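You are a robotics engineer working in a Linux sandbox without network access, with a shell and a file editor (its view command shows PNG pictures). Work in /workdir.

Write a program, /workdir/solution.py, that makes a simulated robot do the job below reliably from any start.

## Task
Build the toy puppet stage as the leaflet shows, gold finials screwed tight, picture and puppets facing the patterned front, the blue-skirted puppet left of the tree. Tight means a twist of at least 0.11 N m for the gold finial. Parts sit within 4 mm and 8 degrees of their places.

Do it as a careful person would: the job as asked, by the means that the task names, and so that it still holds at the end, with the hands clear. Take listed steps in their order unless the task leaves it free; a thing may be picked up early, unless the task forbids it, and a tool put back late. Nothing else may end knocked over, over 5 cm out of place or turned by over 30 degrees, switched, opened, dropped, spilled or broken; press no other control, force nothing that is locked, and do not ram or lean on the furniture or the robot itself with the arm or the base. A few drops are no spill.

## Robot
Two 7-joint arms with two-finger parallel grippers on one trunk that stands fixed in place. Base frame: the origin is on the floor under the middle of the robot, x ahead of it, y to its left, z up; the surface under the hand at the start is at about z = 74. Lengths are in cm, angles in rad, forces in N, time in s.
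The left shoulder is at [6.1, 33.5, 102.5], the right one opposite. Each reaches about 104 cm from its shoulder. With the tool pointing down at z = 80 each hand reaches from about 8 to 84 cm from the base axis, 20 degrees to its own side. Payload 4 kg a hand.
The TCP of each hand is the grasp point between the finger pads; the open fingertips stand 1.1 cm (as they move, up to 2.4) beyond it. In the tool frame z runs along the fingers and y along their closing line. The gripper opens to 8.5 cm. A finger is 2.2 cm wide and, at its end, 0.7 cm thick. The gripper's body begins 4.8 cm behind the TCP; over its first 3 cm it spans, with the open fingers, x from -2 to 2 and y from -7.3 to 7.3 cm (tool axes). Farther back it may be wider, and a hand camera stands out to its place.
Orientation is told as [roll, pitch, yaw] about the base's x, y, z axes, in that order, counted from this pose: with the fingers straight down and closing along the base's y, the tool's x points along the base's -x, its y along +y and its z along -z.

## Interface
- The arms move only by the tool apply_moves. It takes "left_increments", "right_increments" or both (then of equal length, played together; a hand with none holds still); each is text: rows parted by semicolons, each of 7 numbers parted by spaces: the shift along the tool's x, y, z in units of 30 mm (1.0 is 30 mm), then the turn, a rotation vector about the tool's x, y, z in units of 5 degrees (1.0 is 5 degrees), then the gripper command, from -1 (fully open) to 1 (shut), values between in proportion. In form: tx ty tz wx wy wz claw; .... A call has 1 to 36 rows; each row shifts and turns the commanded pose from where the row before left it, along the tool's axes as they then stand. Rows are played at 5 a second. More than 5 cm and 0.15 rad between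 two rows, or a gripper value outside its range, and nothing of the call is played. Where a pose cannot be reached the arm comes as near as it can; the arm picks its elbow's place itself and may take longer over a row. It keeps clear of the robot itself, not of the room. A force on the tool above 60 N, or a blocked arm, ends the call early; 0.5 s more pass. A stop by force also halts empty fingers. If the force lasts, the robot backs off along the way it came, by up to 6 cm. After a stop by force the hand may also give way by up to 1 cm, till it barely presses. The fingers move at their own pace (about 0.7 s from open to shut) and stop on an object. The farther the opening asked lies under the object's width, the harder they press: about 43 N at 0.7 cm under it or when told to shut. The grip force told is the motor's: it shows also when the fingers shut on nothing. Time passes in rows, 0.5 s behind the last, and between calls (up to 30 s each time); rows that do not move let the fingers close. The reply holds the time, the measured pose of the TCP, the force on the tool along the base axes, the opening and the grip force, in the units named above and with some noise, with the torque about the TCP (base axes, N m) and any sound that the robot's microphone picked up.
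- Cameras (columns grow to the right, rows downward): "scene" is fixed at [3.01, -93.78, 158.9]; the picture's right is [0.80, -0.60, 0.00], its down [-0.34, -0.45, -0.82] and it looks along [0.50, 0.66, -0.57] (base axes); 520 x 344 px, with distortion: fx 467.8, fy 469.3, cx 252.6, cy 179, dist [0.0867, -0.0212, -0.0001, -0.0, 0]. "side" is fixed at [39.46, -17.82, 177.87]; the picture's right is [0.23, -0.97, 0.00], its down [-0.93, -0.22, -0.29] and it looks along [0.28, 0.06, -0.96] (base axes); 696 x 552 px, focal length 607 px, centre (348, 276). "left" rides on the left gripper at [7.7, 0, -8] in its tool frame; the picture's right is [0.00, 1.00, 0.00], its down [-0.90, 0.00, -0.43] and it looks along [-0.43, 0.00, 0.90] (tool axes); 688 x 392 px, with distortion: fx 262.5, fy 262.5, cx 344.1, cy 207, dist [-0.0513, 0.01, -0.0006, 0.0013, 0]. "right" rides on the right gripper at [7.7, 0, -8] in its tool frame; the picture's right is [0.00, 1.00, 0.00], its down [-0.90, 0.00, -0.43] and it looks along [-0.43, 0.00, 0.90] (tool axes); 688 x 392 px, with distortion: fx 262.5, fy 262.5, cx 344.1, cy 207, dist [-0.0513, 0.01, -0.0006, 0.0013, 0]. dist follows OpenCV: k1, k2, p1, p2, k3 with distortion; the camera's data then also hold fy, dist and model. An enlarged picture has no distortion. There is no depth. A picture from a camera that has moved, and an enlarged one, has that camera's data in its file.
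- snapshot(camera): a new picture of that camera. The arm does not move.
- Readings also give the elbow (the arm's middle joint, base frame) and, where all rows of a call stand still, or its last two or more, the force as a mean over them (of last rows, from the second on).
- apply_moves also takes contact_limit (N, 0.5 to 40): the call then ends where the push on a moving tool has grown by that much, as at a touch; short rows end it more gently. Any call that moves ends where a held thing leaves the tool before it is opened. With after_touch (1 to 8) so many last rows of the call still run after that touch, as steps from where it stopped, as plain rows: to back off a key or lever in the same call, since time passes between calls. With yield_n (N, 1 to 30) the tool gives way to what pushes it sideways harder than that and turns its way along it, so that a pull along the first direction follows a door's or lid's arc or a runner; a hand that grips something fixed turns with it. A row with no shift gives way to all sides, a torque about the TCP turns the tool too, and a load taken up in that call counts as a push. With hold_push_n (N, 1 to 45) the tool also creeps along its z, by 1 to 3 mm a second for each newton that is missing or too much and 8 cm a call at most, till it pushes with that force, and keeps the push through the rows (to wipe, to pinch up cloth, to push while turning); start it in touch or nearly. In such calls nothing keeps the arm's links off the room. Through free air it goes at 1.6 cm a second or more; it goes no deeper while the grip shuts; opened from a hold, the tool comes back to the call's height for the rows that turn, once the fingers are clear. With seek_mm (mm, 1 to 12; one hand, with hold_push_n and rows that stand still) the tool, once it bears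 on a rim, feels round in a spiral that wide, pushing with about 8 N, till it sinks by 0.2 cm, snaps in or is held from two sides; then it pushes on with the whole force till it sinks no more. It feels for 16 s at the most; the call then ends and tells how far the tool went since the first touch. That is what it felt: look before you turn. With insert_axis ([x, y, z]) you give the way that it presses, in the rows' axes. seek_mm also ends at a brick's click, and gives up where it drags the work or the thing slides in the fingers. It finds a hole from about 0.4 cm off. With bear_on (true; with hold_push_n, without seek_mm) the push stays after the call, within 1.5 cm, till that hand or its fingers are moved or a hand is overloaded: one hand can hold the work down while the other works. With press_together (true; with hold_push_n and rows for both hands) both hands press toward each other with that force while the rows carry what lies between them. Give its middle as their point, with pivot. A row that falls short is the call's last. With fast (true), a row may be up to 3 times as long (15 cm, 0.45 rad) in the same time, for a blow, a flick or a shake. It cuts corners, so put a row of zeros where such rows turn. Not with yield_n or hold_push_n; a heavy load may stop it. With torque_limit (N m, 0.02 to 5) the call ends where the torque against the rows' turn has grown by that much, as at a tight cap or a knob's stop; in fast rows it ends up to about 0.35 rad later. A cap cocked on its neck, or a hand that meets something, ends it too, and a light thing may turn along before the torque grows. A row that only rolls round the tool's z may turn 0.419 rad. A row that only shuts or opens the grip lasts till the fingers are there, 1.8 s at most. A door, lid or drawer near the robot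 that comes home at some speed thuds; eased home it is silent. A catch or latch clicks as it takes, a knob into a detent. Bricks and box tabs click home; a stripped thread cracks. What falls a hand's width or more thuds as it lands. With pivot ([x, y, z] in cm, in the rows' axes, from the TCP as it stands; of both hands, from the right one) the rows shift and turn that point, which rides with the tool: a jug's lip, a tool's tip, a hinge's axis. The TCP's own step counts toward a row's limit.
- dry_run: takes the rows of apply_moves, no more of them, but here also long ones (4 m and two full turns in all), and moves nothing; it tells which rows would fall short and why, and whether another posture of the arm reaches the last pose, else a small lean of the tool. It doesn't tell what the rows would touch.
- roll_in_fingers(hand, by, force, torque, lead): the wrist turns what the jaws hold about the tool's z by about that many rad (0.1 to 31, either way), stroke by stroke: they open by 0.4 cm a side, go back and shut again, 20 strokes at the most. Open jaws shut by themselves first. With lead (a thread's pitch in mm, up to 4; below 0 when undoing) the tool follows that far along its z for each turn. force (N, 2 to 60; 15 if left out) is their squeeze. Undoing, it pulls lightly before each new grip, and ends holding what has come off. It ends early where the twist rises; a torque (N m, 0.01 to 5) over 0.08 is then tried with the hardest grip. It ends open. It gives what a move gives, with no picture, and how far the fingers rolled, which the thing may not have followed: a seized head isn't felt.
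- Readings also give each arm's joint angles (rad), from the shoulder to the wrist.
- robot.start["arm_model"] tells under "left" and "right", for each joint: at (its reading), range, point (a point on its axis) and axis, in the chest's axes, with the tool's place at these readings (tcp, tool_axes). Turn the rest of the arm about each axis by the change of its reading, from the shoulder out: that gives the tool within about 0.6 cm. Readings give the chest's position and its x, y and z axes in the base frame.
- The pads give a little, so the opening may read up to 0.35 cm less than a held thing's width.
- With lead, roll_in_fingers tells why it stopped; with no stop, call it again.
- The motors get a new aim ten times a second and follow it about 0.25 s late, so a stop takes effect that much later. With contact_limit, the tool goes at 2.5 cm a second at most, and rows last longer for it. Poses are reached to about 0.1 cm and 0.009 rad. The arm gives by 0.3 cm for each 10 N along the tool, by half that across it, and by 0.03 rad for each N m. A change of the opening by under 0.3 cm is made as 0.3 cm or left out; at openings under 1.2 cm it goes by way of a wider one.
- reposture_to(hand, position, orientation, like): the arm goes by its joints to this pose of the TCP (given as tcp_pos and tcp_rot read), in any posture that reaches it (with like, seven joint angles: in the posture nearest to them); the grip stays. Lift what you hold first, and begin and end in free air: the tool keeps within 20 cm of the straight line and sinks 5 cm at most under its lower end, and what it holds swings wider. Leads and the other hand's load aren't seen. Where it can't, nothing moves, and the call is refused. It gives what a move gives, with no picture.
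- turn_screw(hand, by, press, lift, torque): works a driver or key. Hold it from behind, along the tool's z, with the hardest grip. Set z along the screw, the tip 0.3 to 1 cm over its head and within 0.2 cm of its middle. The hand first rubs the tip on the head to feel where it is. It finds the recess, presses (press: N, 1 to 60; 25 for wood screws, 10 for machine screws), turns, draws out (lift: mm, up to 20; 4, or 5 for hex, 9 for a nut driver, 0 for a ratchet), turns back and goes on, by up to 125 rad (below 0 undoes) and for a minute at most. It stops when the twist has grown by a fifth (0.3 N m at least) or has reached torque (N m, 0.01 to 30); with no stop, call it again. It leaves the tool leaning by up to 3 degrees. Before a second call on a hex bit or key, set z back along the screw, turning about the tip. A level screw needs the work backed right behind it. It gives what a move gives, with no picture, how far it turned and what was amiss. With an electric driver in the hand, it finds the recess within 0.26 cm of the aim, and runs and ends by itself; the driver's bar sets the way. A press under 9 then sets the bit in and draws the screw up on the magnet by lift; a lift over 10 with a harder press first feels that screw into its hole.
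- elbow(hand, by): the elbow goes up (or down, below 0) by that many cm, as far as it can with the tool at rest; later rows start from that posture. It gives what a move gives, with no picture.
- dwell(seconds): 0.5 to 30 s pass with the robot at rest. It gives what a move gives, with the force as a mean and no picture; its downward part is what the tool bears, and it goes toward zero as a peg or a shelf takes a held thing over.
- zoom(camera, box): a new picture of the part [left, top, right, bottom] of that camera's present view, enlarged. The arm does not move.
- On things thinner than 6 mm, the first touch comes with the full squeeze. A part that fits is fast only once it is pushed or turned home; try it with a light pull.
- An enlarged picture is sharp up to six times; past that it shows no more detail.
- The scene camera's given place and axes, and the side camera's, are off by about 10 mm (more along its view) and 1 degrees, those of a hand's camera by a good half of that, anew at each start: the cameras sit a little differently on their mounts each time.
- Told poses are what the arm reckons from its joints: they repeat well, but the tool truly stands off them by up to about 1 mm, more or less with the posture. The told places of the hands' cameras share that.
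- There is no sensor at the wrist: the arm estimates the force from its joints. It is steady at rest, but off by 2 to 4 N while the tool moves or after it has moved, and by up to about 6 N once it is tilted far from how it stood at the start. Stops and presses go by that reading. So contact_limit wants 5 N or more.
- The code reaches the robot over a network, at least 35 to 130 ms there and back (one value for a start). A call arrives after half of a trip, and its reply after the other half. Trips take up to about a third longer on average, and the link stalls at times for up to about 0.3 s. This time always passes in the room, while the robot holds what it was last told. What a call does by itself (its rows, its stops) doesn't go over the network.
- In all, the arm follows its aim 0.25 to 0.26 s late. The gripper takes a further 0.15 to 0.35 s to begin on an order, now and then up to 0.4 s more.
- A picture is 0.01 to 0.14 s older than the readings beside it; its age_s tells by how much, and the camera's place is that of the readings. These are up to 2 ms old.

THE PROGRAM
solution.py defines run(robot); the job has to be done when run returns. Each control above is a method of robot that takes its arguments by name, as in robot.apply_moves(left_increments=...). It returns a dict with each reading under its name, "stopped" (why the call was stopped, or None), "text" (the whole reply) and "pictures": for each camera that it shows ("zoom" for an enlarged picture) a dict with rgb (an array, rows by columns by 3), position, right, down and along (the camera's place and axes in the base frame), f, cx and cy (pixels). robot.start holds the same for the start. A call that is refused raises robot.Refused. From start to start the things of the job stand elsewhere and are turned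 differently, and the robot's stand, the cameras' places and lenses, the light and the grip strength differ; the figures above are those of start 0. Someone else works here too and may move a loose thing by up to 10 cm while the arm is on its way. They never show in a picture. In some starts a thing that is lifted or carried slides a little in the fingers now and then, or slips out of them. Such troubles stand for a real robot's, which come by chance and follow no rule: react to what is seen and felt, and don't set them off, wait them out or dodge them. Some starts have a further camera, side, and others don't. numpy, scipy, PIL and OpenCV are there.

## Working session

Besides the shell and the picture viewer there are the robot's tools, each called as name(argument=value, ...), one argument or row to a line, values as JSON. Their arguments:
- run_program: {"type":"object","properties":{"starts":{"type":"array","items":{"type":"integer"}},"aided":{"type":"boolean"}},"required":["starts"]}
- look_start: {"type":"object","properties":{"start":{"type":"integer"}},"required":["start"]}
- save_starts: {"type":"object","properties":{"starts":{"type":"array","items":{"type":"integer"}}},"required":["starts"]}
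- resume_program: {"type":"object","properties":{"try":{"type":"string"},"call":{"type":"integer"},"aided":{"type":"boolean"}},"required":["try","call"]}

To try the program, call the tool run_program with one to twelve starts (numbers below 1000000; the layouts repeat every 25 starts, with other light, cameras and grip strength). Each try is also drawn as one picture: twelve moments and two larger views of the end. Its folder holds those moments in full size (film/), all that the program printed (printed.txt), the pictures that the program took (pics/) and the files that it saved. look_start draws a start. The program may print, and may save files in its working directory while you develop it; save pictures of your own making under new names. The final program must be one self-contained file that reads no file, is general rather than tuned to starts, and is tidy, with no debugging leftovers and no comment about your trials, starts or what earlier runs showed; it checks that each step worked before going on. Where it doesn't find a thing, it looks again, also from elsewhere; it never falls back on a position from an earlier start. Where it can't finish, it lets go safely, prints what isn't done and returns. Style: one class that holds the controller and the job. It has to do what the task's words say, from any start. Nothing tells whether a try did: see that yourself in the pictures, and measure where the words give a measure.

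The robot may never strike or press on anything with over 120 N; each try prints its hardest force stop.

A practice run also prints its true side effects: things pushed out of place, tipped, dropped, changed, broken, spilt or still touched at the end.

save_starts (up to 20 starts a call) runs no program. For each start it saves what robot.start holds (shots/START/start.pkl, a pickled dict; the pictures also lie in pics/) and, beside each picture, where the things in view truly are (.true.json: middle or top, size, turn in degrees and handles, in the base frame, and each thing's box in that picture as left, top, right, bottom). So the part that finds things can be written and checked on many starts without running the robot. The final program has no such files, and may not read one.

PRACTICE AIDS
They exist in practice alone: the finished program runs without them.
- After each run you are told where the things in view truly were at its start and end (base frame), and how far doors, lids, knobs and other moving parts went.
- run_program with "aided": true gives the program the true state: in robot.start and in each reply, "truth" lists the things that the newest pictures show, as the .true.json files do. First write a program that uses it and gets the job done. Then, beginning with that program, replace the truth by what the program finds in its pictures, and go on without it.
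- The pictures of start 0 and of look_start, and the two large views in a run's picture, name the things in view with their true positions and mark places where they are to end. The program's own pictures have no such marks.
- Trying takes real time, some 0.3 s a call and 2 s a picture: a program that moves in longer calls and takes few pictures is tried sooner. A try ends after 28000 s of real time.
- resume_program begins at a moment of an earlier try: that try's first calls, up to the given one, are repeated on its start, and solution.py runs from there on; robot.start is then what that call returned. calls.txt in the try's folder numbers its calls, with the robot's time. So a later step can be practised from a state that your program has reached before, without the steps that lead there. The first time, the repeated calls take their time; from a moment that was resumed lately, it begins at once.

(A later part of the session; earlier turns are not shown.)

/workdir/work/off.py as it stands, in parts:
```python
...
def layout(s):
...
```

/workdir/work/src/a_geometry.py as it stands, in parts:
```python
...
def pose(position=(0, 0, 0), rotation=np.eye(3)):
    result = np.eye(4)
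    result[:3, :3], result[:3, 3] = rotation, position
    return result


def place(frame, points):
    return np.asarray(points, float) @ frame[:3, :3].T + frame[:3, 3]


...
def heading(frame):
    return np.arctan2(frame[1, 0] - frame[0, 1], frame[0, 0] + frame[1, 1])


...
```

```bash
cd /workdir && cat work/src/c_seeing.py work/src/d_arm.py
```

```text
# --------------------------------------------------------------------------------- seeing

def tones(colours):
    logs = np.log(colours + 0.06)
    return np.stack([logs[..., 0] - logs[..., 1], logs[..., 1] - logs[..., 2], logs.mean(-1)], -1)


def likeness(tone, colour):
    """From 0 to 1: how well tones suit a colour."""
    misfit = (((tone - TONE[colour]) / SPREAD[colour]) ** 2).sum(-1)
    return 1 / (1 + (misfit / 3.5) ** 3)


def project(view, points):
    """Column, row and depth of points in a picture."""
    local = (points - view.pose[:3, 3]) @ view.pose[:3, :3]
    depth = local[..., 2]
    scale = view.f / np.maximum(depth, 0.5)
    return local[..., 0] * scale + view.cx, local[..., 1] * scale + view.cy, depth


def rays_of(view, columns, rows):
    local = np.c_[(columns - view.cx) / view.f, (rows - view.cy) / view.f, np.ones(len(rows))]
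    return unit(local) @ view.pose[:3, :3].T


def pixels(view, points):
    """The pixels that points fall on, and whether the picture shows them past the robot."""
    column, row, depth = project(view, points)
    height, width = view.cover.shape
    inside = (column > 3) & (column < width - 4) & (row > 3) & (row < height - 4) & (depth > 2)
    row, column = (np.where(inside, value + 0.5, 0).astype(int) for value in (row, column))
    return row, column, inside & (view.cover[row, column] > depth)


def ball_depth(eye, rays, balls):
    """How far rays go before they meet one of the robot's balls."""
    centres, radii = np.float32(balls[:, :3] - eye), np.float32(balls[:, 3] * 1.1 + 0.1)
    span, middle = norm(centres, axis=1), unit(rays.mean(0))
    cone = np.arccos(np.clip((rays @ middle).min(), -1, 1))
    near = (span > radii + 1.2) & (np.arccos(np.clip(unit(centres) @ middle, -1, 1))
                                   < cone + 1.6 * radii / span)
    along = np.float32(rays) @ centres[near].T
    met = (along > 0) & (along ** 2 > (span ** 2 - radii ** 2)[near])
    return np.where(met, along, np.inf).min(1, initial=np.inf)


def robot_cover(view, balls, size):
    """The depth at which the robot's own links block each pixel."""
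    rows, columns = (np.arange(2, side, 5) for side in size)
    rays = rays_of(view, *grid(rows, columns).T[::-1])
    depth = ball_depth(view.pose[:3, 3], rays, balls) * (rays @ view.pose[:3, 2])
    return cv2.resize(np.float32(depth.reshape(len(rows), -1)), size[::-1],
                      interpolation=cv2.INTER_NEAREST)


def colour_maps(view):
    if view.maps is None:
        tone = tones(cv2.GaussianBlur(view.image, (0, 0), 0.7))
        view.maps = np.array([likeness(tone, k) for k in range(len(COLOURS))], np.float16)
    return view.maps


def template(form, frame, view, level=None, count=160):
    """Points of a part's look from a camera: in its colours within, not in them just outside.

    Whatever lies under the height `level` is taken as hidden in a socket.
    """
    eye = view.pose[:3, 3]
    ahead = unit(place(frame, form.middle) - eye)
    across = unit(np.cross(ahead, Z + 0.01 * X))
    lens = Record(pose=pose(eye, np.c_[across, np.cross(ahead, across), ahead]), cx=0, cy=0,
                  f=norm(place(frame, form.middle) - eye) / form.grain)
    column, row, _ = project(lens, place(frame, form.corners))
    axes = [np.arange(max(v.min(), -45) - 1.5, min(v.max(), 45) + 2) for v in (column, row)]
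    size = [len(axis) for axis in axes]
    rays = rays_of(lens, *grid(*axes).T)
    depth, hit = cast(form, place(inv(frame), eye), rays @ frame[:3, :3])
    inside = np.isfinite(depth)
    depth[~inside] = 0
    if level is not None:
        inside &= eye[2] + rays[:, 2] * depth > level
    colour = np.where(inside, form.colour[hit] + 1, 0)
    near_colour, near_depth = (
        cv2.dilate((value * inside).astype(np.float32).reshape(size), np.ones((3, 3))).ravel()
        for value in (colour, depth))
    colour = np.where(inside, colour, near_colour).astype(int) - 1
    inner = inside & ~form.hole[hit]
    weight = np.where(inner, np.maximum(np.bincount(colour[inner], minlength=len(COLOURS)),
                                        10)[colour] ** -0.4, 0)
    ring = ~inside & (colour >= 0)
    weight = weight / (weight.sum() + 1e-9) - 0.7 * ring / max(ring.sum(), 1)
    order = np.lexsort((np.random.default_rng(0).random(len(weight)), weight))
    total = np.cumsum(np.abs(weight[order]))
    picked = order[np.searchsorted(total, (np.arange(count) + 0.5) / count * total[-1])]
    points = eye + rays[picked] * np.where(inside, depth, near_depth)[picked, None]
    return Record(points=place(inv(frame), points), colour=colour[picked],
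                  weight=np.sign(weight[picked]) * total[-1] / count)


def agreement(views, templates, frames):
    """How well the pictures bear out each of several poses of a part: about 0 to 1."""
    score, shown = 0, 0
    for view, look in zip(views, templates):
        points = look.points @ frames[:, :3, :3].transpose(0, 2, 1) + frames[:, None, :3, 3]
        row, column, seen = pixels(view, points)
        score = score + (colour_maps(view)[look.colour, row, column] * seen) @ look.weight
        shown = shown + seen @ np.maximum(look.weight, 0)
    return score / np.maximum(shown, 0.6)


def match(form, views, frames, shifts, axis, level=None):
    """The best pose among `frames` moved by `shifts`, refined by turning about `axis`."""
    def best_of(templates, trials):
        scores = agreement(views, templates, trials)
        return scores.max(), trials[scores.argmax()]

    def shifted(frame, offsets):
        trials = np.repeat(frame[None], len(offsets), 0)
        trials[:, :3, 3] += offsets
        return trials

    def looks(frame):
        return [template(form, frame, view, level) for view in views]

    first = unit(np.cross(axis, [0.6, 0.48, 0.64]))
    nearby = grid(spaced(2, 1), spaced(2, 1)) @ [first, np.cross(axis, first)]
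    found = sorted((best_of(looks(frame), shifted(frame, shifts)) for frame in frames),
                   key=lambda entry: -entry[0])[:3]
    for k, (score, frame) in enumerate(found):
        for step in (0.7 * form.grain, 0.3 * form.grain):
            twists = spaced(2, 1) * step / form.radius * 1.5
            trials = [shifted(about(place(frame, form.middle), twist * axis) @ frame,
                              nearby * step) for twist in twists]
            score, frame = best_of(looks(frame), np.vstack(trials))
        found[k] = score, frame
    return max(found, key=lambda entry: entry[0])


def likely_places(form, views, rest, places, level, count):
    """The few of many places where a part's colours gather, however it is turned."""
    heat = 0
    for yaw in np.arange(3) * np.pi / 3:
        frame = pose(places.mean(0), turn(yaw * Z)) @ rest
        looks = [template(form, frame, view, level, 50) for view in views]
        trials = np.repeat(frame[None], len(places), 0)
        trials[:, :3, 3] += places - places.mean(0)
        heat = heat + agreement(views, looks, trials)
    peaks = []
    for _ in range(count):
        peaks.append(places[heat.argmax()])
        heat[norm(places - peaks[-1], axis=1) < 4 + 0.3 * form.radius] = -9
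    return peaks


def blocked(eye, points, parts, margin=0.2):
    """Which points a camera cannot see for the parts in front of them."""
    reach, rays = norm(points - eye, axis=1), unit(points - eye)
    hidden = np.zeros(len(points), bool)
    for part in parts:
        near = norm(np.cross(rays, place(part.pose, part.form.middle) - eye), axis=1)
        near = near < part.form.radius
        if near.any():
            depth, _ = cast(part.form, place(inv(part.pose), eye), rays[near] @ part.pose[:3, :3])
            hidden[near] |= depth < reach[near] - margin
    return hidden


def outline(part, view, parts):
    """Visible points of a part's outline, with the outward normal and inner colour of each."""
    form, eye = part.form, place(inv(part.pose), view.pose[:3, 3])
    facing = form.sides[..., :3] @ eye + form.sides[..., 3] > 0
    edges = np.flatnonzero(facing[:, 0] != facing[:, 1])
    start, span = form.ends[edges, 0], form.ends[edges, 1] - form.ends[edges, 0]
    spacing = max(0.1, 5 * norm(eye - form.middle) / view.f)
    counts = np.ceil(norm(span, axis=1) / spacing).astype(int)
    of = np.repeat(np.arange(len(edges)), counts)
    share = (np.arange(len(of)) - (np.cumsum(counts) - counts)[of] + 0.5) / counts[of]
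    points, owner = start[of] + share[:, None] * span[of], form.owner[edges][of]
    length = norm(np.cross(span[of], unit(points - eye)), axis=1) / counts[of]
    normal = unit(np.cross(span[of], points - eye))
    normal *= np.sign((normal * form.sides[edges, :, :3].sum(1)[of]).sum(1))[:, None]
    rounded = np.abs(normal) * form.rounding[owner]
    points -= normal * (rounded.sum(1) - norm(rounded, axis=1))[:, None]
    normal[form.hole[owner]] *= -1
    keep = np.flatnonzero(pixels(view, place(part.pose, points))[2] & (length > 0.02))
    keep = keep[~blocked(view.pose[:3, 3], place(part.pose, points[keep]), parts)]
    depth, beside = cast(form, eye, unit(points[keep] + 0.07 * normal[keep] - eye))
    seam = np.isfinite(depth) & (form.colour[beside] == form.colour[owner[keep]])
    keep = keep[~seam | form.hole[owner[keep]] | form.hole[beside]]
    return Record(points=place(part.pose, points[keep]), length=length[keep],
                  normal=normal[keep] @ part.pose[:3, :3].T, colour=form.colour[owner[keep]])


def find_edges(view, line, reach):
    """Adds to each outline point the offsets and strengths of the three best edges near it."""
    column, row, depth = project(view, line.points)
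    normal = line.normal @ view.pose[:3, :2]
    scale = view.f / (depth * norm(normal, axis=1))
    step = max(0.6, reach * np.median(scale) / 16)
    normal, offsets = unit(normal), spaced(20, 1) * step
    image = cv2.GaussianBlur(view.image, (0, 0), max(0.7, 0.6 * step))
    profile = 0
    for aside in (-2, 0, 2):
        at = [centre[:, None] + normal[:, k, None] * offsets + sign * aside * normal[:, 1 - k, None]
              for k, centre, sign in ((0, column, 1), (1, row, -1))]
        profile = profile + cv2.remap(image, *np.float32(at), cv2.INTER_LINEAR,
                                      borderMode=cv2.BORDER_REPLICATE) / 3
    slope = norm(profile[:, 2:] - profile[:, :-2], axis=2) / (profile[:, 1:-1].mean(2) + 0.3)
    like = likeness(tones(profile), line.colour[:, None])
    before, peak, after = slope[:, 1:-3], slope[:, 2:-2], slope[:, 3:-1]
    strength = np.tanh(peak / 0.25) * (0.1 + like[:, :-6]) * (1 - 0.6 * like[:, 6:])
    strength *= (peak > before) & (peak >= after)
    where = offsets[3:-3] + step * (after - before) / (2 * (2 * peak - before - after) + 1e-9)
    best = np.argsort(-strength, axis=1)[:, :3]
    line.strength = np.take_along_axis(strength, best, 1)
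    line.offset = np.take_along_axis(where, best, 1) / scale[:, None] * (line.strength > 0)
    line.noise = np.hypot(0.02, 0.7 / scale)


def leverage(frame, line):
    """How outline points move along their normals with a small motion of a frame."""
    arms = np.cross(line.points - frame[:3, 3], line.normal)
    return np.c_[line.normal @ frame[:3, :3], arms @ frame[:3, :3]]


def nudge(step):
    return pose(step[:3], turn(step[3:]))


def fit(freedoms, views, parts, reaches=(0.45, 0.18), mounts=None):
    """Moves parts so that their outlines lie on the pictures' edges.

    `freedoms` holds (part, frame, spreads): how far the part may move along and about the
    frame's axes. Each picture may be a little off by itself; with `mounts`, the cameras' places
    on the hands are fitted too. Each part's `fit` tells how much of its outline was found.
    """
    frames = [frame for _, frame, _ in freedoms]
    spreads = [spread for _, _, spread in freedoms] + [(0.06,) * 3 + (0.001,) * 3] * len(views)
    spreads += [(0.7,) * 3 + (0.015,) * 3] * (2 if mounts else 0)
    stiffness = np.ravel(spreads) ** -2.0
    moved = np.zeros(len(stiffness))
    for reach in reaches:
        lines = []
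        for (v, view), (p, (part, _, _)) in itertools.product(enumerate(views),
                                                              enumerate(freedoms)):
            line = outline(part, view, parts)
            if len(line.points):
                find_edges(view, line, reach)
                slopes = np.zeros((len(line.points), len(spreads), 6))
                slopes[:, p] = leverage(frames[p], line)
                slopes[:, len(freedoms) + v] = -leverage(view.pose, line)
                if mounts:
                    slopes[:, HANDS.index(view.hand) - 2] = slopes[:, len(freedoms) + v]
                lines.append((slopes.reshape(len(slopes), -1), line.offset, line.strength,
                              line.noise, line.length, np.full(len(slopes), p)))
        if not lines:
            for part, _, _ in freedoms:
                part.fit = 0.0
            return
        slopes, offset, strength, noise, length, owner = map(np.concatenate, zip(*lines))
        step = np.zeros(len(stiffness))
        for blur in np.r_[reach * 0.6 * 0.72 ** np.arange(8), 0, 0]:
            width = np.hypot(blur, 1.5 * noise)[:, None]
            odds = strength * np.exp(-0.5 * ((offset - (slopes @ step)[:, None]) / width) ** 2)
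            found = odds.sum(1) / (odds.sum(1) + 0.1)
            target = (odds * offset).sum(1) / (odds.sum(1) + 1e-12)
            weighted = slopes.T * (found * length * 2 / (noise ** 2 + (blur / 3) ** 2))
            step = np.linalg.solve(weighted @ slopes + np.diag(stiffness),
                                   weighted @ target - stiffness * moved)
        moved += step
        steps = step.reshape(-1, 6)
        for p, (part, _, _) in enumerate(freedoms):
            change = frames[p] @ nudge(steps[p]) @ inv(frames[p])
            part.pose, frames[p] = change @ part.pose, change @ frames[p]
            part.fit = (found * length)[owner == p].sum() / (length[owner == p].sum() + 1)
        for v, view in enumerate(views):
            shared = steps[HANDS.index(view.hand) - 2] if mounts else 0
            view.pose = view.pose @ nudge(steps[len(freedoms) + v] + shared)
        for k, hand in enumerate(HANDS if mounts else ()):
            mounts[hand] = mounts[hand] @ nudge(steps[k - 2])
# ---------------------------------------------------------------------------- arm and hand

CAMERA = pose((7.7, 0, -8), np.array([Y, (-0.903, 0, -0.43), (-0.43, 0, 0.903)]).T)
FOCAL, CENTRE, FRAME = 262.5, np.array([344.0, 207.0]), np.array([688.0, 392.0])
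WIDEST = 8.5
TIP = 2.4


def hand_balls(opening):
    """The gripper, its camera and the wrist as balls (x, y, z, radius) in the tool frame."""
    lean = np.arcsin((np.clip(opening, 0, WIDEST) / 2 - 0.49) / 5.71)
    swing = np.array([np.sin(lean), np.cos(lean)]) * 5.71
    shut = 0.72 - lean
    inner, outer = np.array([1.27, -7.66]), np.array([3.06, -8.3])
    knee = outer + 3.17 * np.array([np.cos(shut - 0.12), np.sin(shut - 0.12)])
    tip, face = swing[1] - 3.2, swing[0] + 0.49
    chains = [((face + 0.35, tip - 0.35), (face + 0.35, tip - 3.4), 6, (-0.75, 0, 0.75), 0.35),
              ((face + 0.85, tip - 1.3), (face + 0.95, tip - 4.2), 4, (-0.3, 0.3), 0.55),
              (outer + swing, knee, 6, (-0.65, 0.65), 0.72),
              (inner + swing + (0.6, 0), inner + swing + (1, 0), 1, (-0.65, 0.65), 0.72),
              (inner + 0.85 * swing + (0.15, 0), inner, 5, (-1.4, 0, 1.4), 0.55),
              ((knee + outer) / 2, outer, 2, (-0.65, 0.65), 0.8)]
    balls = [(x, side * y, z, radius) for start, end, count, across, radius in chains
             for y, z in np.linspace(start, end, count) for x in across for side in SIDES]
    balls += [(0, y, -6.9, 2.1) for y in (-1.6, 1.6)]
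    balls += [(0, 0, z, 3.9) for z in (-11, -14, -17, -20)]
    balls += [(0, 0, z, 4.7) for z in (-24, -27.5, -31)]
    balls += [(x, y, -10.1, 2) for x in (-4.2, 5.5, 8.2) for y in (-0.8, 0.8)]
    balls += [(5.9, y, -15.2, 2.1) for y in (-2.8, 0, 2.8)]
    return np.array(balls)
```

```bash
cd /workdir && cat work/off.py work/dev.py work/arm.py; cat solution.py
```

```text
"""offline helpers"""
import pickle,json,time,sys
from stage import *
np.set_printoptions(precision=3,suppress=True,linewidth=160)
KIND={'stage floor':('floor',1.2),'grooved stage post':('post',-8.05),'black trestle':('trestle',-1.25),'painted backdrop':('backdrop',-7.4),'carved gable':('gable',-2.7),'green banana trunk':('trunk',0),'blue-skirted little puppet':('blue puppet',-3.5),'red-faced little puppet':('red puppet',-3.5),'leaf-shaped tree':('tree',-3.8),'gold finial':('finial',-1.45),'figure holder':('figure holder',1.1),'post holder':('post holder',1.1)}
def true_parts(things):
    out=[]
    for t in things:
        if t['name'] in KIND:
            k,dz=KIND[t['name']]; T=pose(np.array(t['centre'])+dz*Z,turn(np.radians(t['yaw']+90)*Z))
            if k=='post': T=T@pose((0,0,0),turn(np.pi*Z))
            if k in('finial','gable'): T[2,3]=t['foot_top_z'][0]
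            if k in('post','trestle'): T[2,3]=t['foot_top_z'][0]+1.7
            out.append(Record(name=k,kind=k,form=SHAPES[k],pose=T,fit=0,tilt=t['tilt']))
    return out
def layout(s):
    import glob
    seen=[];
    for f in glob.glob('/workdir/shots/%d/pics/*.true.json'%(s%25)):
        for t in json.load(open(f))['things']:
            if not any(t['name']==u['name'] and t['centre']==u['centre'] for u in seen): seen.append(t)
    P=true_parts(seen); by=lambda k:[p for p in P if p.kind==k]
    if not by('post holder'):
        T=by('trestle')[0].pose.copy(); T[:3,3]=np.mean([p.pose[:3,3] for p in by('post')+by('trestle')],0); P.append(Record(name='post holder',kind='post holder',form=SHAPES['post holder'],pose=T,fit=0))
    if not by('figure holder'):
        T=by('backdrop')[0].pose@pose((-6,0,1.8)); P.append(Record(name='figure holder',kind='figure holder',form=SHAPES['figure holder'],pose=T,fit=0))
    return sorted(P,key=lambda p:(list(SHAPES).index(p.kind),p.pose[1,3]))
def mkview(p,hand,grey=None,opening=(8.5,8.5),delta=None):
    rgb=p['rgb']
    if 'dist' in p: rgb=cv2.undistort(rgb,np.array([[p['f'],0,p['cx']],[0,p['f'],p['cy']],[0,0,1]]),np.array(p['dist']))
    R=Rotation.from_matrix(np.c_[p['right'],p['down'],p['along']]).as_matrix()
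    v=Record(hand=hand,pose=pose(p['position'],R),f=p['f'],cx=p['cx'],cy=p['cy'],maps=None,rgb=rgb)
    if delta is not None: v.pose=v.pose@nudge(delta)
    balls=[]
    for h,w in zip(HANDS,opening):
        b=hand_balls(w); b[:,:3]=place(pose(*p['tcp'][h]),b[:,:3]); balls.append(b)
    v.cover=robot_cover(v,np.vstack(balls),rgb.shape[:2])
    if grey is None:
        r,c,s=pixels(v,grid(np.arange(52,80,1),np.arange(-50,35,1),[74])); px=rgb[r[s],c[s]].astype(float)
        sat=np.ptp(np.log(px+10),axis=1); grey=np.median(px[sat<np.median(sat)],0)
    v.grey=grey; v.image=(rgb/grey).astype(np.float32); return v
def draw(v,parts,allparts=None,scale=1,cover=False):
    im=cv2.resize(v.rgb[...,::-1],None,fx=scale,fy=scale,interpolation=cv2.INTER_CUBIC)
    if cover:
        m=cv2.resize(np.isfinite(v.cover).astype(np.uint8),None,fx=scale,fy=scale); cv2.drawContours(im,cv2.findContours(m,cv2.RETR_LIST,cv2.CHAIN_APPROX_NONE)[0],-1,(255,0,255),1)
    for p in parts:
        l=outline(p,v,allparts or parts); c,r,_=project(v,l.points)
        for a,b in zip(c,r): cv2.circle(im,(int(((a+.5)*scale-.5)*16),int(((b+.5)*scale-.5)*16)),14,(255,255,0),-1,cv2.LINE_AA,4)
    return im[::-1,::-1].copy() if v.pose[2,1]>0 or (abs(v.pose[2,1])<.3 and v.pose[0,1]>0) else im
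def sheet(ims,cols,out='m.png'):
    H=max(i.shape[0] for i in ims); W=max(i.shape[1] for i in ims); ims=[np.pad(i,((0,H-i.shape[0]),(0,W-i.shape[1]),(0,0))) for i in ims]
    while len(ims)%cols: ims.append(ims[0]*0)
    cv2.imwrite('/workdir/work/'+out,np.vstack([np.hstack(ims[i:i+cols]) for i in range(0,len(ims),cols)]))
L=lambda f:pickle.load(open('/workdir/runs/'+f+'.pkl','rb'))
import numpy as np, cv2, pickle, os
from scipy.spatial.transform import Rotation as Rot
R0=np.diag([-1.,1,-1])
def rmat(rpy): return Rot.from_euler('xyz',rpy).as_matrix()@R0
def Rz(a): return Rot.from_euler('z',a).as_matrix()
CAM=np.array([7.7,0,-8.]); 
def proj(p,X):
    X=np.atleast_2d(X)-p['position']
    c=np.stack([X@p['right'],X@p['down'],X@p['along']],1)
    x,y=c[:,0]/c[:,2],c[:,1]/c[:,2]
    if 'dist' in p:
        k1,k2,p1,p2,k3=p['dist']; r=x*x+y*y; g=1+k1*r+k2*r*r+k3*r**3
        x,y=x*g+2*p1*x*y+p2*(r+2*x*x),y*g+p1*(r+2*y*y)+2*p2*x*y
    return np.stack([p['f']*x+p['cx'],p.get('fy',p['f'])*y+p['cy']],1)
class C:
    def __init__(s,r):
        s.r=r; s.last=r.start; s.grip={h:(-1 if r.start[h+'_opening']>8 else 1) for h in('left','right')}; s.cam={}; s.n=0
    def pose(s,h): return np.array(s.last[h+'_tcp_pos']),rmat(s.last[h+'_tcp_rot'])
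    def rows(s,h,rows,**kw):
        s.last=s.r.apply_moves(**{h+'_increments':';'.join(' '.join('%.5f'%v for v in r) for r in rows)},**kw)
        return s.last
    def go(s,h,p,R=None,step=3,still=2,**kw):
        p0,Ra=s.pose(h); p=np.array(p,float)
        if R is None: R=Ra
        rv=Rot.from_matrix(Ra.T@R).as_rotvec()
        n=int(max(1,np.ceil(np.linalg.norm(p-p0)/step),np.ceil(np.linalg.norm(rv)/0.12)))
        n=min(n,36-still)
        rows=[]
        for i in range(n):
            Ri=Ra@Rot.from_rotvec(rv*i/n).as_matrix()
            rows.append(list(Ri.T@(p-p0)/n/3)+list(np.degrees(rv)/n/5)+[s.grip[h]])
        rows+= [[0]*6+[s.grip[h]]]*still
        s.rows(h,rows,**kw)
        print(h,np.round(p,2),'->',s.last[h+'_tcp_pos'],s.last[h+'_tcp_rot'],s.last['stopped'],s.last[h+'_ft_force'],s.last[h+'_opening'],s.last.get('sound',''))
    def jaw(s,h,w):
        s.grip[h]=1-2*w/8.5
        s.rows(h,[[0]*6+[s.grip[h]]])
        print('jaw',h,w,s.last[h+'_opening'],s.last[h+'_grasp_force'],s.last[h+'_ft_force'])
    def view(s,h,X,d,pitch,yaw,roll=0):
        R=rmat([roll,pitch,yaw]); al=R@np.array([-0.43,0,0.903])
        s.go(h,np.array(X)-al*d-R@CAM,R)
    def campic(s,h):
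        if h in('side','scene'): return s.r.start['pictures'][h]
        p,R=s.pose(h); q=dict(s.r.start['pictures'].get(h,dict(f=262.5,cx=344,cy=207)))
        q.update(position=p+R@CAM,right=R[:,1],down=R@np.array([-.903,0,-.43]),along=R@np.array([-.43,0,.903]))
        return q
    def zoom(s,h,X,mag,name):
        u,v=proj(s.campic(h),np.array(X,float))[0]
        W,H=(688,392) if h in('left','right') else s.r.start['pictures'][h]['rgb'].shape[1::-1]
        w,hh=W/mag/2,H/mag/2
        u=np.clip(u,w,W-w); v=np.clip(v,hh,H-hh)
        z=s.r.zoom(camera=h,box=[float(u-w),float(v-hh),float(u+w),float(v+hh)])['pictures']['zoom']
        s.save(z,name); return z
    def snap(s,h,name):
        z=s.r.snapshot(camera=h)['pictures'][h]; s.save(z,name); return z
    def save(s,z,name):
        z=dict(z); z['tcp']={h:s.pose(h) for h in('left','right')}
        pickle.dump(z,open(name+'.pkl','wb')); cv2.imwrite(name+'.png',z['rgb'][...,::-1])

X0=np.load('/workdir/work/cal_start0.npy'); DELTA={'right':X0[4:10],'left':X0[10:16]}
def corr(p,h):
    d=DELTA[h]
    R=np.stack([p['right'],p['down'],p['along']],1); U,_,V=np.linalg.svd(R); R=U@V
    q=dict(p); q['position']=p['position']+R@d[:3]; R=R@Rot.from_rotvec(d[3:6]).as_matrix()
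    q['right'],q['down'],q['along']=R.T; return q
def rect(p,h,O,U,V,ur,vr,ppc=60,grid=1):
    q=corr(p,h); u=np.arange(ur[0],ur[1],1/ppc); v=np.arange(vr[1],vr[0],-1/ppc)
    uu,vv=np.meshgrid(u,v); P=np.array(O)+uu.reshape(-1,1)*np.array(U)+vv.reshape(-1,1)*np.array(V)
    m=proj(q,P).reshape(len(v),len(u),2).astype(np.float32)
    im=cv2.remap(p['rgb'],m[...,0],m[...,1],cv2.INTER_CUBIC)[...,::-1].copy(); o=im.copy()
    for a in np.arange(np.ceil(ur[0]/grid)*grid,ur[1],grid):
        x=int(round((a-ur[0])*ppc)); cv2.line(o,(x,0),(x,len(v)),(255,255,0),1); cv2.putText(im,'%g'%a,(x+2,len(v)-4),0,.4,(255,255,0),1)
    for a in np.arange(np.ceil(vr[0]/grid)*grid,vr[1],grid):
        y=int(round((vr[1]-a)*ppc)); cv2.line(o,(0,y),(len(u),y),(255,255,0),1); cv2.putText(im,'%g'%a,(2,y-2),0,.4,(255,255,0),1)
    return cv2.addWeighted(im,.7,o,.3,0)
def truth(r,name): return [t for t in r['truth'] if name in t['name']]
def sh(s,h,d,step=1.0,still=1,**kw):
    p,R=s.pose(h); d=np.array(d,float); n=int(min(34,max(1,np.ceil(np.linalg.norm(d)/step))))
    s.rows(h,[list(R.T@d/n/3)+[0,0,0,s.grip[h]]]*n+[[0]*6+[s.grip[h]]]*still,**kw)
    print(' sh',h,d,'->',s.last[h+'_tcp_pos'],s.last[h+'_tcp_rot'],s.last['stopped'],s.last[h+'_ft_force'],s.last[h+'_opening'],[l for l in s.last['text'].split('\n') if not l.startswith(('left_','right_','chest','time','left j','right j'))])
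C.sh=sh
def fine(s,h,p,R=None,tol=.04):
    for i in range(6):
        if np.linalg.norm(s.pose(h)[0]-p)<tol: break
        s.go(h,p,R,still=1)
C.fine=fine
from arm import Arm
def rep(s,h,p,R):
    a=Arm(pickle.load(open('/workdir/shots/0/start.pkl','rb')),h); p=np.array(p,float); q=a.best(h,p,R)
    s.last=s.r.reposture_to(hand=h,position=[float(v) for v in p],orientation=[float(v) for v in Rot.from_matrix(R@R0).as_euler('xyz')],like=[float(v) for v in q])
    print('rep',h,p.round(1),q.round(2),s.last[h+'_joint angles'],s.last[h+'_tcp_pos'],s.last['time'],s.last['stopped'])
C.rep=rep
def rview(s,h,X,d,pitch,yaw,roll=0):
    R=rmat([roll,pitch,yaw]); al=R@np.array([-0.43,0,0.903]); s.rep(h,np.array(X)-al*d-R@CAM,R)
C.rview=rview
FY=-0.1595
def fl(a,b,z=0): return np.array([67.535,-11.089,76.4])+Rz(FY)@[a,b,z]
def tr(s,*names):
    t=s.r.snapshot(camera='side')['truth']
    for x in t:
        if any(n in x['name'] for n in names): print('   T',x['name'],x['centre'],x['yaw'],x['tilt'],x['foot_top_z'])
C.tr=tr
def extra(s): return [l[:260] for l in s.last['text'].split('\n') if not l.startswith(('left_','right_','chest','left j','right j'))]
def seek(s,h,mm=4,n=8,rows=3,axis=(0,0,-1)):
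    p,R=s.pose(h); t=s.last['time']
    s.rows(h,[[0]*6+[s.grip[h]]]*rows,hold_push_n=n,seek_mm=mm,insert_axis=[float(v) for v in R.T@np.array(axis,float)])
    print(' seek',h,round(s.last['time']-t,1),(s.pose(h)[0]-p).round(2),s.last[h+'_tcp_rot'],s.last[h+'_ft_force'],extra(s))
C.seek=seek
def sh(s,h,d,step=1.0,still=1,**kw):
    p,R=s.pose(h); d=np.array(d,float); n=int(min(34,max(1,np.ceil(np.linalg.norm(d)/step))))
    s.rows(h,[list(R.T@d/n/3)+[0,0,0,s.grip[h]]]*n+[[0]*6+[s.grip[h]]]*still,**kw)
    print(' sh',h,d.round(2),'->',s.last[h+'_tcp_pos'],s.last[h+'_tcp_rot'],(s.last['stopped'] or '')[:70],s.last[h+'_ft_force'],s.last[h+'_opening'],[l for l in extra(s)[1:] if not l.startswith('stopped')])
C.sh=sh
np.set_printoptions(precision=3,suppress=True)
import numpy as np,pickle
from scipy.spatial.transform import Rotation as Rot
import cv2
def rod(v): return cv2.Rodrigues(np.asarray(v,float))[0]
def log(R): return Rot.from_matrix(R).as_rotvec()
class Arm:
    def __init__(s,start,h):
        m=start['arm_model'][h]; s.at=np.array(m['at']); s.lo,s.hi=np.array(m['range']).T
        s.pt=np.array(m['point'])+start['chest position']; s.ax=np.array(m['axis']); s.ax/=np.linalg.norm(s.ax,axis=1)[:,None]
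        s.tcp=np.array(m['tcp'])+start['chest position']; s.R=Rot.from_matrix(np.array(m['tool_axes']).T).as_matrix()
    def fk(s,q):
        R=np.eye(3); t=np.zeros(3); P=[];A=[]
        for i in range(7):
            P.append(R@s.pt[i]+t); A.append(R@s.ax[i]); r=rod(s.ax[i]*(q[i]-s.at[i]))
            t=t+R@(s.pt[i]-r@s.pt[i]); R=R@r
        p=R@s.tcp+t; P=np.array(P);A=np.array(A)
        return p,R@s.R,np.vstack([np.cross(A,p-P).T,A.T*30]),P
    def track(s,q,p1,R1,n=30,W=np.ones(7)):
        q=np.array(q); p0,R0,_,_=s.fk(q); rv=log(R1@R0.T)
        for k in range(1,n+3):
            a=min(1,k/n); p,R,J,_=s.fk(q); e=np.r_[p0+(p1-p0)*a-p,30*log(rod(rv*a)@R0@R.T)]
            Jw=J*W; q=q+W*(Jw.T@np.linalg.solve(Jw@Jw.T+np.eye(6)*.1,e))
        return q
if __name__=='__main__':
    from dev import rmat
    st=pickle.load(open('/workdir/shots/0/start.pkl','rb')); a=Arm(st,'right')
    np.set_printoptions(precision=3,suppress=True)
    seq=[[0.134, 0.859, -0.719, 1.028, 0.529, 1.419, 2.398],[0.093, 0.909, -0.707, 0.958, 0.543, 1.431, 2.482],[0.134, 0.581, -0.571, 1.74, 0.84, 0.723, 1.974],[0.168, 1.023, -0.548, 0.7, 0.363, 1.529, 1.836],[0.293, 1.014, -0.36, 0.66, 0.311, 1.499, 1.063],[0.164, 0.824, -0.288, 1.054, 0.124, 1.11, 0.45],[0.534, 0.602, 0.14, 1.543, 0.164, 0.611, -0.543],[1.21, 0.679, 0.853, 2.086, 0.304, -0.124, -0.972]]
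    for q0,q1 in [(a.at,[0.063, 0.583, -0.649, 1.356, 0.794, 1.026, 2.1])]+list(zip(seq,seq[1:])):
        p,R,_,_=a.fk(q1); print(p,np.array(q1),a.track(q0,p,R)-q1)
    a=Arm(st,'left')
    seq=[a.at,[-0.513, 0.239, -0.59, 1.517, 0.133, 1.428, 3.061],[0.593, 1.038, -0.478, 0.618, 0.52, 1.447, 2.267],[0.393, 0.684, -0.469, 1.618, 0.836, 0.527, 2.29],[0.796, 1.164, -0.258, 0.408, 0.536, 1.529, 1.74]]
    for q0,q1 in zip(seq,seq[1:]):
        p,R,_,_=a.fk(q1); print(p,np.array(q1),a.track(q0,p,R)-q1)
    print(a.fk(np.zeros(7))[:2],a.fk(np.zeros(7))[3])
def postures(s,p,R):
    _,R0,J,P=s.fk(np.zeros(7)); sg=np.sign([J[5,0],J[4,1],J[5,2],J[4,3],J[5,4],J[4,5],J[5,6]])
    S=P[1]; l1=P[3,2]-P[1,2]; l2=P[5,2]-P[3,2]; W=p-R[:,2]*(s.fk(np.zeros(7))[0][2]-P[5,2]); d=np.linalg.norm(W-S)
    if d>l1+l2-.3: return []
    n=(W-S)/d; a=(l1*l1-l2*l2+d*d)/2/d; up=np.array([0,0,1.])-n*n[2]; up/=np.linalg.norm(up); out=[]
    for psi in np.radians(np.arange(-100,101,10)):
        E=S+a*n+np.sqrt(l1*l1-a*a)*(rod(n*psi)@up); z=(E-S)/l1; f=(W-E)/l2; y=np.cross(z,f); y/=np.linalg.norm(y)
        A=np.c_[np.cross(y,z),y,z]; B=np.c_[np.cross(y,f),y,f]
        sh=Rot.from_matrix(A).as_euler('ZYZ'); w=Rot.from_matrix(B.T@R@R0.T).as_euler('ZYZ')
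        for ww in(w,w*[1,-1,1]+[np.pi,0,np.pi]):
            q=np.r_[sh,np.arccos(z@f),ww]*sg; q=(q+np.pi)%(2*np.pi)-np.pi
            out.append((q,psi))
    return out
Arm.postures=postures
def best(s,h,p,R):
    c=[]
    for q,psi in s.postures(p,R):
        m=np.minimum(q-s.lo,s.hi-q); m[3]+=.3
        psi0=-.4 if h=='left' else .4
        c.append((np.sum(np.maximum(0,.6-m)**2)*10+(psi-psi0)**2+(abs(q[4])>1.7)*.3,q,m.min()))
    c.sort(key=lambda t:t[0]); return c[0][1] if c and c[0][2]>0 else None
Arm.best=best
import sys,os,time,json; sys.path.insert(0,'/workdir/work')
from dev import *
import io,contextlib
def run(robot):
    c=C(robot); H=np.array([56,-16,106.]); log=[]
    with contextlib.redirect_stdout(io.StringIO()):
        c.go('left',[40,25,110]); c.rview('left',H-[0,0,3],32,-1.125,-.9)
        for n,P,yaw,dz,m in(('trunk',[49.6,-32.6,76.6],-107,-1.2,2),('gable',[54.9,-4.1,78.5],-99,-1.8,1.6),('backdrop',[73.1,-47.1,88.7],-101,-7,1.4)):
            P=np.array(P); R=rmat([0,0,np.radians(yaw)]); c.jaw('right',5.5)
            top=np.array([min(P[0],66),P[1],max(92,P[2]+8)]) if n!='gable' else np.array([54.9,-4.1,88])
            if n=='gable': c.go('left',c.pose('left')[0]+[-5,10,0])
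            c.go('right',top,R); c.go('right',P+[0,0,4],R); c.go('right',P,R,step=1.5); c.jaw('right',0); log.append((n,c.last['right_opening']))
            c.sh('right',[0,0,4],step=1); c.go('right',top+[0,0,6 if n=='backdrop' else 0]); c.go('right',H)
            if n=='gable': c.go('left',c.pose('left')[0]-[-5,10,0])
            for k,y in enumerate((-.9-np.pi/2,-.9-np.pi,-.9-1.5*np.pi)):
                c.go('right',H,rmat([0,0,y])); c.zoom('left',H+[0,0,dz],m if k!=1 else (3 if n!='backdrop' else 1.2),n+str(k))
                if k==0: c.zoom('left',H+[0,0,dz*(2 if n=='backdrop' else 1)]+Rz(-.9)@[0,{'trunk':8,'gable':11.5,'backdrop':11}[n],0],5,n+'_end'); c.snap('right',n+'_own')
            c.go('right',H,rmat([0,0,-np.pi])); c.go('right',H,R); log.append(c.last['right_opening'])
            if n=='backdrop': break
            if n=='gable': c.go('left',c.pose('left')[0]+[-5,10,0])
            c.go('right',top); c.go('right',P+[0,0,2.5]); c.sh('right',[0,0,-2.6],step=.2,contact_limit=5); c.jaw('right',5.5); c.sh('right',[0,0,10],step=3)
            if n=='gable': c.go('left',c.pose('left')[0]-[-5,10,0])
    print(log)
```

View /workdir/start0/pics/000_side.png

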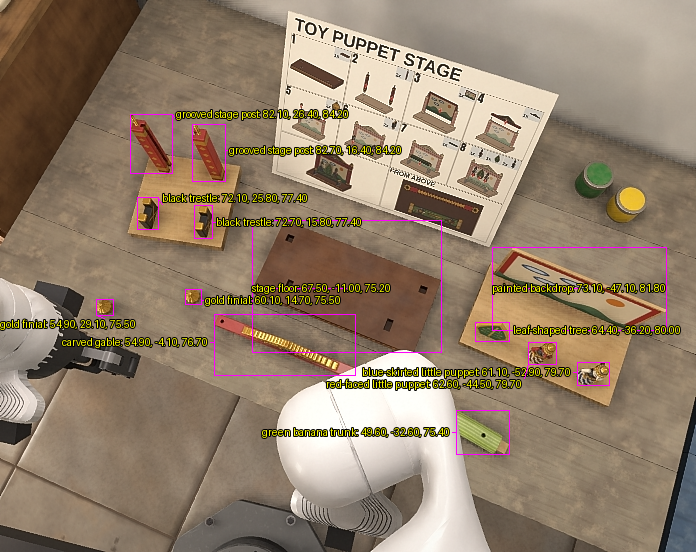

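View /workdir/start0/pics/000_scene.png

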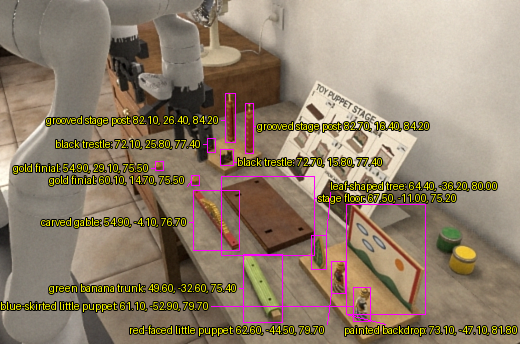

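```bash
cd /workdir && cat work/t.py; ls runs runs/016_start1 runs/017*; cd work; python -c "
from off import *
for s in range(25):
    P=layout(s); F=P[0].pose
    print(s,F[:3,3].round(1),round(np.degrees(heading(F))),' | '.join('%s %.0f,%.0f,%.0f'%(p.kind[:6],*place(inv(F),p.pose[:3,3])[:2],np.degrees(heading(inv(F)@p.pose))) for p in P[1:] if p.kind in('post holder','figure holder','gable','trunk','finial')))
for p in layout(0): print(p.kind,p.pose[:3,3],np.degrees(heading(p.pose)))
st=pickle.load(open('/workdir/shots/0/start.pkl','rb')); print(st.keys()); print(st['arm_model']); print(st['text'])
"
```

```text
from off import *
S={'right':np.array([6.05,-33.5,102.48]),'left':np.array([6.05,33.5,102.48])}
form=SHAPES['backdrop']; balls=hand_balls(.5); body=balls[balls[:,2]<-3.5]
C=[]
for b in np.arange(-10,11,2):
  for t in np.radians(np.arange(-75,76,5)):
    R=turn(t*X)@turn(-np.pi/2*Z)@TOOL_DOWN
    for z in np.arange(4,14.5,.5):
        G=pose((0,b,z),R); p=place(G,body[:,:3])
        q=place(G,[[0,0,-4.8],[2,0,-4.8],[-2,0,-4.8],[-5.5,0,-8.3],[9.9,0,-8.3]])
        if ((abs(q[:,1])>12.4)|(q[:,2]>15.2)).all(): C.append((b,t,z,place(G,-30.95*Z))); break
for s in range(25):
    P=layout(s); B=[p for p in P if p.kind=='backdrop'][0].pose; F=P[0].pose; out=[]
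    for roll in(0,3):
      for bmax in(4,10):
        best=(99,)
        for b,t,z,W in C:
            if abs(b)>bmax: continue
            r=max(norm(place(T,W)-S['right']) for T in(B@pose((0,0,0),turn(-np.radians(roll)*Y)),B@pose(2.3*Z,turn(-np.radians(roll)*Y)),F@pose((4.2,0,16.5)),F@pose((4.2,0,0))))
            best=min(best,(r,b,np.degrees(t),z))
        out.append('%.1f (b%3d t%3.0f z%4.1f)'%best)
    print(s,B[:2,3],round(np.degrees(heading(B))),*out)
v=mkview(L('016_start1/s_left'),'left'); v.pose=v.pose@pickle.load(open('mount1.pkl','rb'))['left']; F=layout(1)[0].pose
for n,(x,y),z in(('table front-left',(185,470),74),('table back-left',(385,146),74),('front right',(900,585),74),('cab corner',(85,315),86),('cab corner',(85,315),90),('cab back',(355,72),86),('cab back',(355,72),90),('fan',(190,135),88)):
    r=rays_of(v,np.array([688-x/1.5]),np.array([392-y/1.5]))[0]; p=v.pose[:3,3]+r*(z-v.pose[2,3])/r[2]; print(n,p,place(inv(F),p))
runs:
003_start0
004_start0
005_start0
006_start0
007_start0
008_start0
009_start0
010_start0
011_start0
012_start0
013_start0
014_start0
015_start0
016_start1
016_start12
016_start3
016_start7
017_start0

runs/016_start1:
calls.txt
film
film.png
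pics
printed.txt
s_left.pkl
s_left.png
s_right.pkl
s_right.png
solution.py
truth.json
z_finial.pkl
z_finial.png
z_gable.pkl
z_gable.png
z_post.pkl
z_post.png
z_puppet.pkl
z_puppet.png
z_trestle.pkl
z_trestle.png
z_trunk.pkl
z_trunk.png

runs/017_start0:
backdrop0.pkl
backdrop0.png
backdrop1.pkl
backdrop1.png
backdrop2.pkl
backdrop2.png
backdrop_end.pkl
backdrop_end.png
backdrop_own.pkl
backdrop_own.png
calls.txt
film
film.png
gable0.pkl
gable0.png
gable1.pkl
gable1.png
gable2.pkl
gable2.png
gable_end.pkl
gable_end.png
gable_own.pkl
gable_own.png
pics
printed.txt
solution.py
trunk0.pkl
trunk0.png
trunk1.pkl
trunk1.png
trunk2.pkl
trunk2.png
trunk_end.pkl
trunk_end.png
trunk_own.pkl
trunk_own.png
0 [ 67.5 -11.   76.4] -9 post h 5,33,13 | figure 5,-35,-2 | gable -14,5,-0 | finial -11,24,-3 | finial -19,38,-34 | trunk -14,-24,-8
1 [ 67.5 -11.   76.4] -9 post h 4,27,-20 | figure -0,-33,7 | gable -12,4,-7 | finial -16,31,18 | finial -6,38,21 | trunk -17,-24,-3
2 [ 67.5 -11.   76.4] -9 post h 4,30,-5 | figure 3,-36,-3 | gable -16,4,-0 | finial -18,32,6 | finial -11,36,22 | trunk -16,-24,-8
3 [ 67.5 -11.   76.4] -9 post h 4,35,25 | figure 6,-36,10 | gable -10,10,-18 | finial -14,22,-28 | finial -18,34,33 | trunk -16,-22,-1
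4 [ 67.5 -11.   76.4] -9 post h 7,29,18 | figure -0,-37,13 | gable -14,6,-20 | finial -18,25,-25 | finial -5,40,-23 | trunk -17,-24,-3
5 [ 67.5 -11.   76.4] -9 post h 1,30,-17 | figure 0,-33,-4 | gable -15,4,1 | finial -19,22,33 | finial -16,39,8 | trunk -17,-24,-3
6 [ 67.5 -11.   76.4] -9 post h -4,27,-25 | figure 3,-37,7 | gable -11,2,-2 | finial -17,32,32 | finial -17,40,14 | trunk -15,-24,-8
7 [ 67.5 -11.   76.4] -9 post h 3,28,6 | figure 4,-35,22 | gable -13,4,-3 | finial -14,33,7 | finial -11,41,19 | trunk -17,-21,-5
8 [ 67.5 -11.   76.4] -9 post h 4,28,34 | figure -2,-28,-0 | gable -13,5,-19 | finial -11,35,-10 | finial -10,41,12 | trunk -17,-24,-3
9 [ 67.5 -11.   76.4] -9 post h 7,29,20 | figure 4,-36,18 | gable -12,3,14 | finial -17,26,-33 | finial -4,41,-16 | trunk -16,-22,-7
10 [ 67.5 -11.   76.4] -9 post h 4,32,-31 | figure 3,-37,18 | gable -13,5,2 | finial -17,29,5 | finial -14,37,-30 | trunk -17,-24,-3
11 [ 67.5 -11.   76.4] -9 post h 6,33,-10 | figure 6,-34,16 | gable -15,9,2 | finial -8,24,22 | finial -6,40,-36 | trunk -17,-23,-2
12 [ 67.5 -11.   76.4] -9 post h 8,32,13 | figure 9,-35,6 | gable -11,12,-23 | finial -12,27,-20 | finial -12,43,37 | trunk -15,-28,-18
13 [ 67.5 -11.   76.4] -9 post h 4,33,18 | figure 1,-32,9 | gable -15,13,15 | finial -19,33,4 | finial -12,40,29 | trunk -18,-24,-1
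14 [ 67.5 -11.   76.4] -9 post h 8,30,-11 | figure 3,-33,-22 | gable -14,5,10 | finial -18,24,18 | finial -8,34,-7 | trunk -16,-24,3
15 [ 67.5 -11.   76.4] -9 post h 4,28,26 | figure 0,-35,-5 | gable -14,4,23 | finial -13,21,24 | finial -17,38,-26 | trunk -17,-22,7
16 [ 67.8 -10.8  76.4] -9 post h 3,32,28 | figure -1,-36,-5 | gable -10,8,-3 | finial -17,25,-24 | finial -15,42,24 | trunk -18,-21,-0
17 [ 67.5 -11.   76.4] -9 post h 4,28,33 | figure 5,-37,9 | gable -13,5,-15 | finial -18,33,-27 | finial -9,40,27 | trunk -16,-24,-7
18 [ 67.5 -11.   76.4] -9 post h -4,28,-27 | figure 3,-33,-1 | gable -12,4,-7 | finial -17,20,-33 | finial -9,43,-8 | trunk -17,-23,-6
19 [ 67.5 -11.   76.4] -9 post h 6,30,-29 | figure -0,-33,4 | gable -12,10,-12 | finial -16,32,8 | finial -9,39,26 | trunk -17,-23,-7
20 [ 67.5 -11.   76.4] -9 post h 4,28,17 | figure 1,-34,18 | gable -12,5,11 | finial -12,36,-25 | finial -8,41,21 | trunk -17,-24,-3
21 [ 67.5 -11.   76.4] -9 post h 4,28,-25 | figure 1,-34,-22 | gable -15,6,-7 | finial -14,27,18 | finial -11,34,12 | trunk -17,-25,-3
22 [ 67.5 -11.   76.4] -9 post h 5,35,18 | figure 1,-33,-1 | gable -14,7,-16 | finial -12,37,9 | finial -17,40,-1 | trunk -16,-22,-2
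23 [ 67.5 -11.   76.4] -9 post h 9,34,-11 | figure 0,-35,2 | gable -10,10,4 | finial -17,31,33 | finial -14,41,-36 | trunk -16,-23,-13
24 [ 67.5 -11.   76.4] -9 post h -3,30,-29 | figure 3,-36,-1 | gable -14,10,14 | finial -16,35,-19 | finial -18,41,22 | trunk -16,-22,5
floor [ 67.5 -11.   76.4] -9.0
post holder [77.4 21.1 76.2] 4.0
figure holder [ 67.21  -45.955  76.2  ] -11.0
post [82.7 16.4 76.2] 3.999999999999991
post [82.1 26.4 76.2] -176.00000000000003
backdrop [ 73.1 -47.1  74.4] -11.0
gable [54.9 -4.1 74. ] -9.0
finial [60.1 14.7 74. ] -12.0
finial [54.9 29.1 74. ] -43.0
trestle [72.7 15.8 76.2] 4.0
trestle [72.1 25.8 76.2] 4.0
trunk [ 49.6 -32.6  75.4] -17.000000000000004
tree [ 64.4 -36.2  76.2] -11.0
blue puppet [ 61.1 -52.9  76.2] -11.0
red puppet [ 62.6 -44.5  76.2] -11.0
dict_keys(['stopped', 'text', 'time', 'left_tcp_pos', 'left_tcp_rot', 'left_ft_force', 'left_torque', 'left_opening', 'left_grasp_force', 'left_joint angles', 'left_elbow', 'right_tcp_pos', 'right_tcp_rot', 'right_ft_force', 'right_torque', 'right_opening', 'right_grasp_force', 'right_joint angles', 'right_elbow', 'chest position', 'chest axes', 'pictures', 'arm_model'])
{'left': {'at': [0.11327, 0.32132, -0.52325, 1.36171, 0.15848, 1.50098, 2.51851], 'range': [[-3.05433, 3.05433], [-2.19911, 2.19911], [-3.05433, 3.05433], [0.03491, 2.53073], [-3.05433, 3.05433], [-2.04204, 2.04204], [-3.05433, 3.05433]], 'point': [[6.0, 33.0, -12.84], [6.06, 33.53, 0.0], [12.74, 33.42, 19.96], [18.98, 32.15, 40.02], [35.47, 19.46, 38.65], [44.02, 13.26, 37.9], [44.0, 13.25, 21.16]], 'axis': [[0.0, 0.0, -1.0], [0.1131, 0.9936, 0.0], [0.3138, -0.0357, 0.9488], [0.569, 0.807, -0.1578], [0.8087, -0.584, -0.0706], [0.5854, 0.8107, -0.0005], [-0.001, 0.0001, -1.0]], 'slides': [False, False, False, False, False,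 False, False], 'tcp': [43.98, 13.25, 6.95], 'tool_axes': [[-1.0, 0.0022, 0.001], [0.0022, 1.0, 0.0001], [-0.001, 0.0001, -1.0]]}, 'right': {'at': [-0.31049, 0.29514, -0.93288, 1.47847, 0.23667, 1.48475, 2.51886], 'range': [[-3.05433, 3.05433], [-2.19911, 2.19911], [-3.05433, 3.05433], [0.03491, 2.53073], [-3.05433, 3.05433], [-2.04204, 2.04204], [-3.05433, 3.05433]], 'point': [[6.0, -33.0, -12.84], [5.84, -33.51, 0.0], [11.47, -35.99, 20.13], [16.94, -37.35, 40.41], [33.48, -24.74, 38.8], [42.05, -18.58, 37.91], [42.06, -18.55, 21.16]], 'axis': [[0.0, 0.0, 1.0], [0.3055, 0.9522, 0.0], [-0.277, 0.0889, -0.9568], [-0.5499, 0.8019, 0.2337], [-0.8102, -0.5801, 0.0842], [-0.5822, 0.8131, 0.0001], [-0.0013, -0.001, 1.0]], 'slides': [False, False, False, False, False, False, False], 'tcp': [42.08, -18.54, 6.96], 'tool_axes': [[-1.0, 0.0013, -0.0013], [0.0013, 1.0, 0.001], [0.0013, 0.001, -1.0]]}}
time: 0.0
left_tcp_pos: [43.98, 13.25, 109.42]
left_tcp_rot: [0.0, 0.002, -0.002]
left_ft_force: [0.0, 0.0, 0.0]
left_torque: [0.0, 0.0, 0.0]
left_opening: 8.53
left_grasp_force: 0.1
left_joint angles: [0.113, 0.321, -0.524, 1.361, 0.159, 1.501, 2.519]
left_elbow: [18.99, 32.11, 142.51]
right_tcp_pos: [42.06, -18.55, 109.44]
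right_tcp_rot: [0.002, -0.002, -0.002]
right_ft_force: [0.0, 0.0, 0.0]
right_torque: [0.0, 0.0, 0.0]
right_opening: 8.53
right_grasp_force: 0.1
right_joint angles: [-0.311, 0.295, -0.934, 1.478, 0.237, 1.485, 2.519]
right_elbow: [16.9, -37.3, 142.89]
chest position: [0.0, -0.0, 102.48]
chest axes: [[1.0, 0.0, 0.0], [0.0, 1.0, 0.0], [0.0, 0.0, 1.0]]
```

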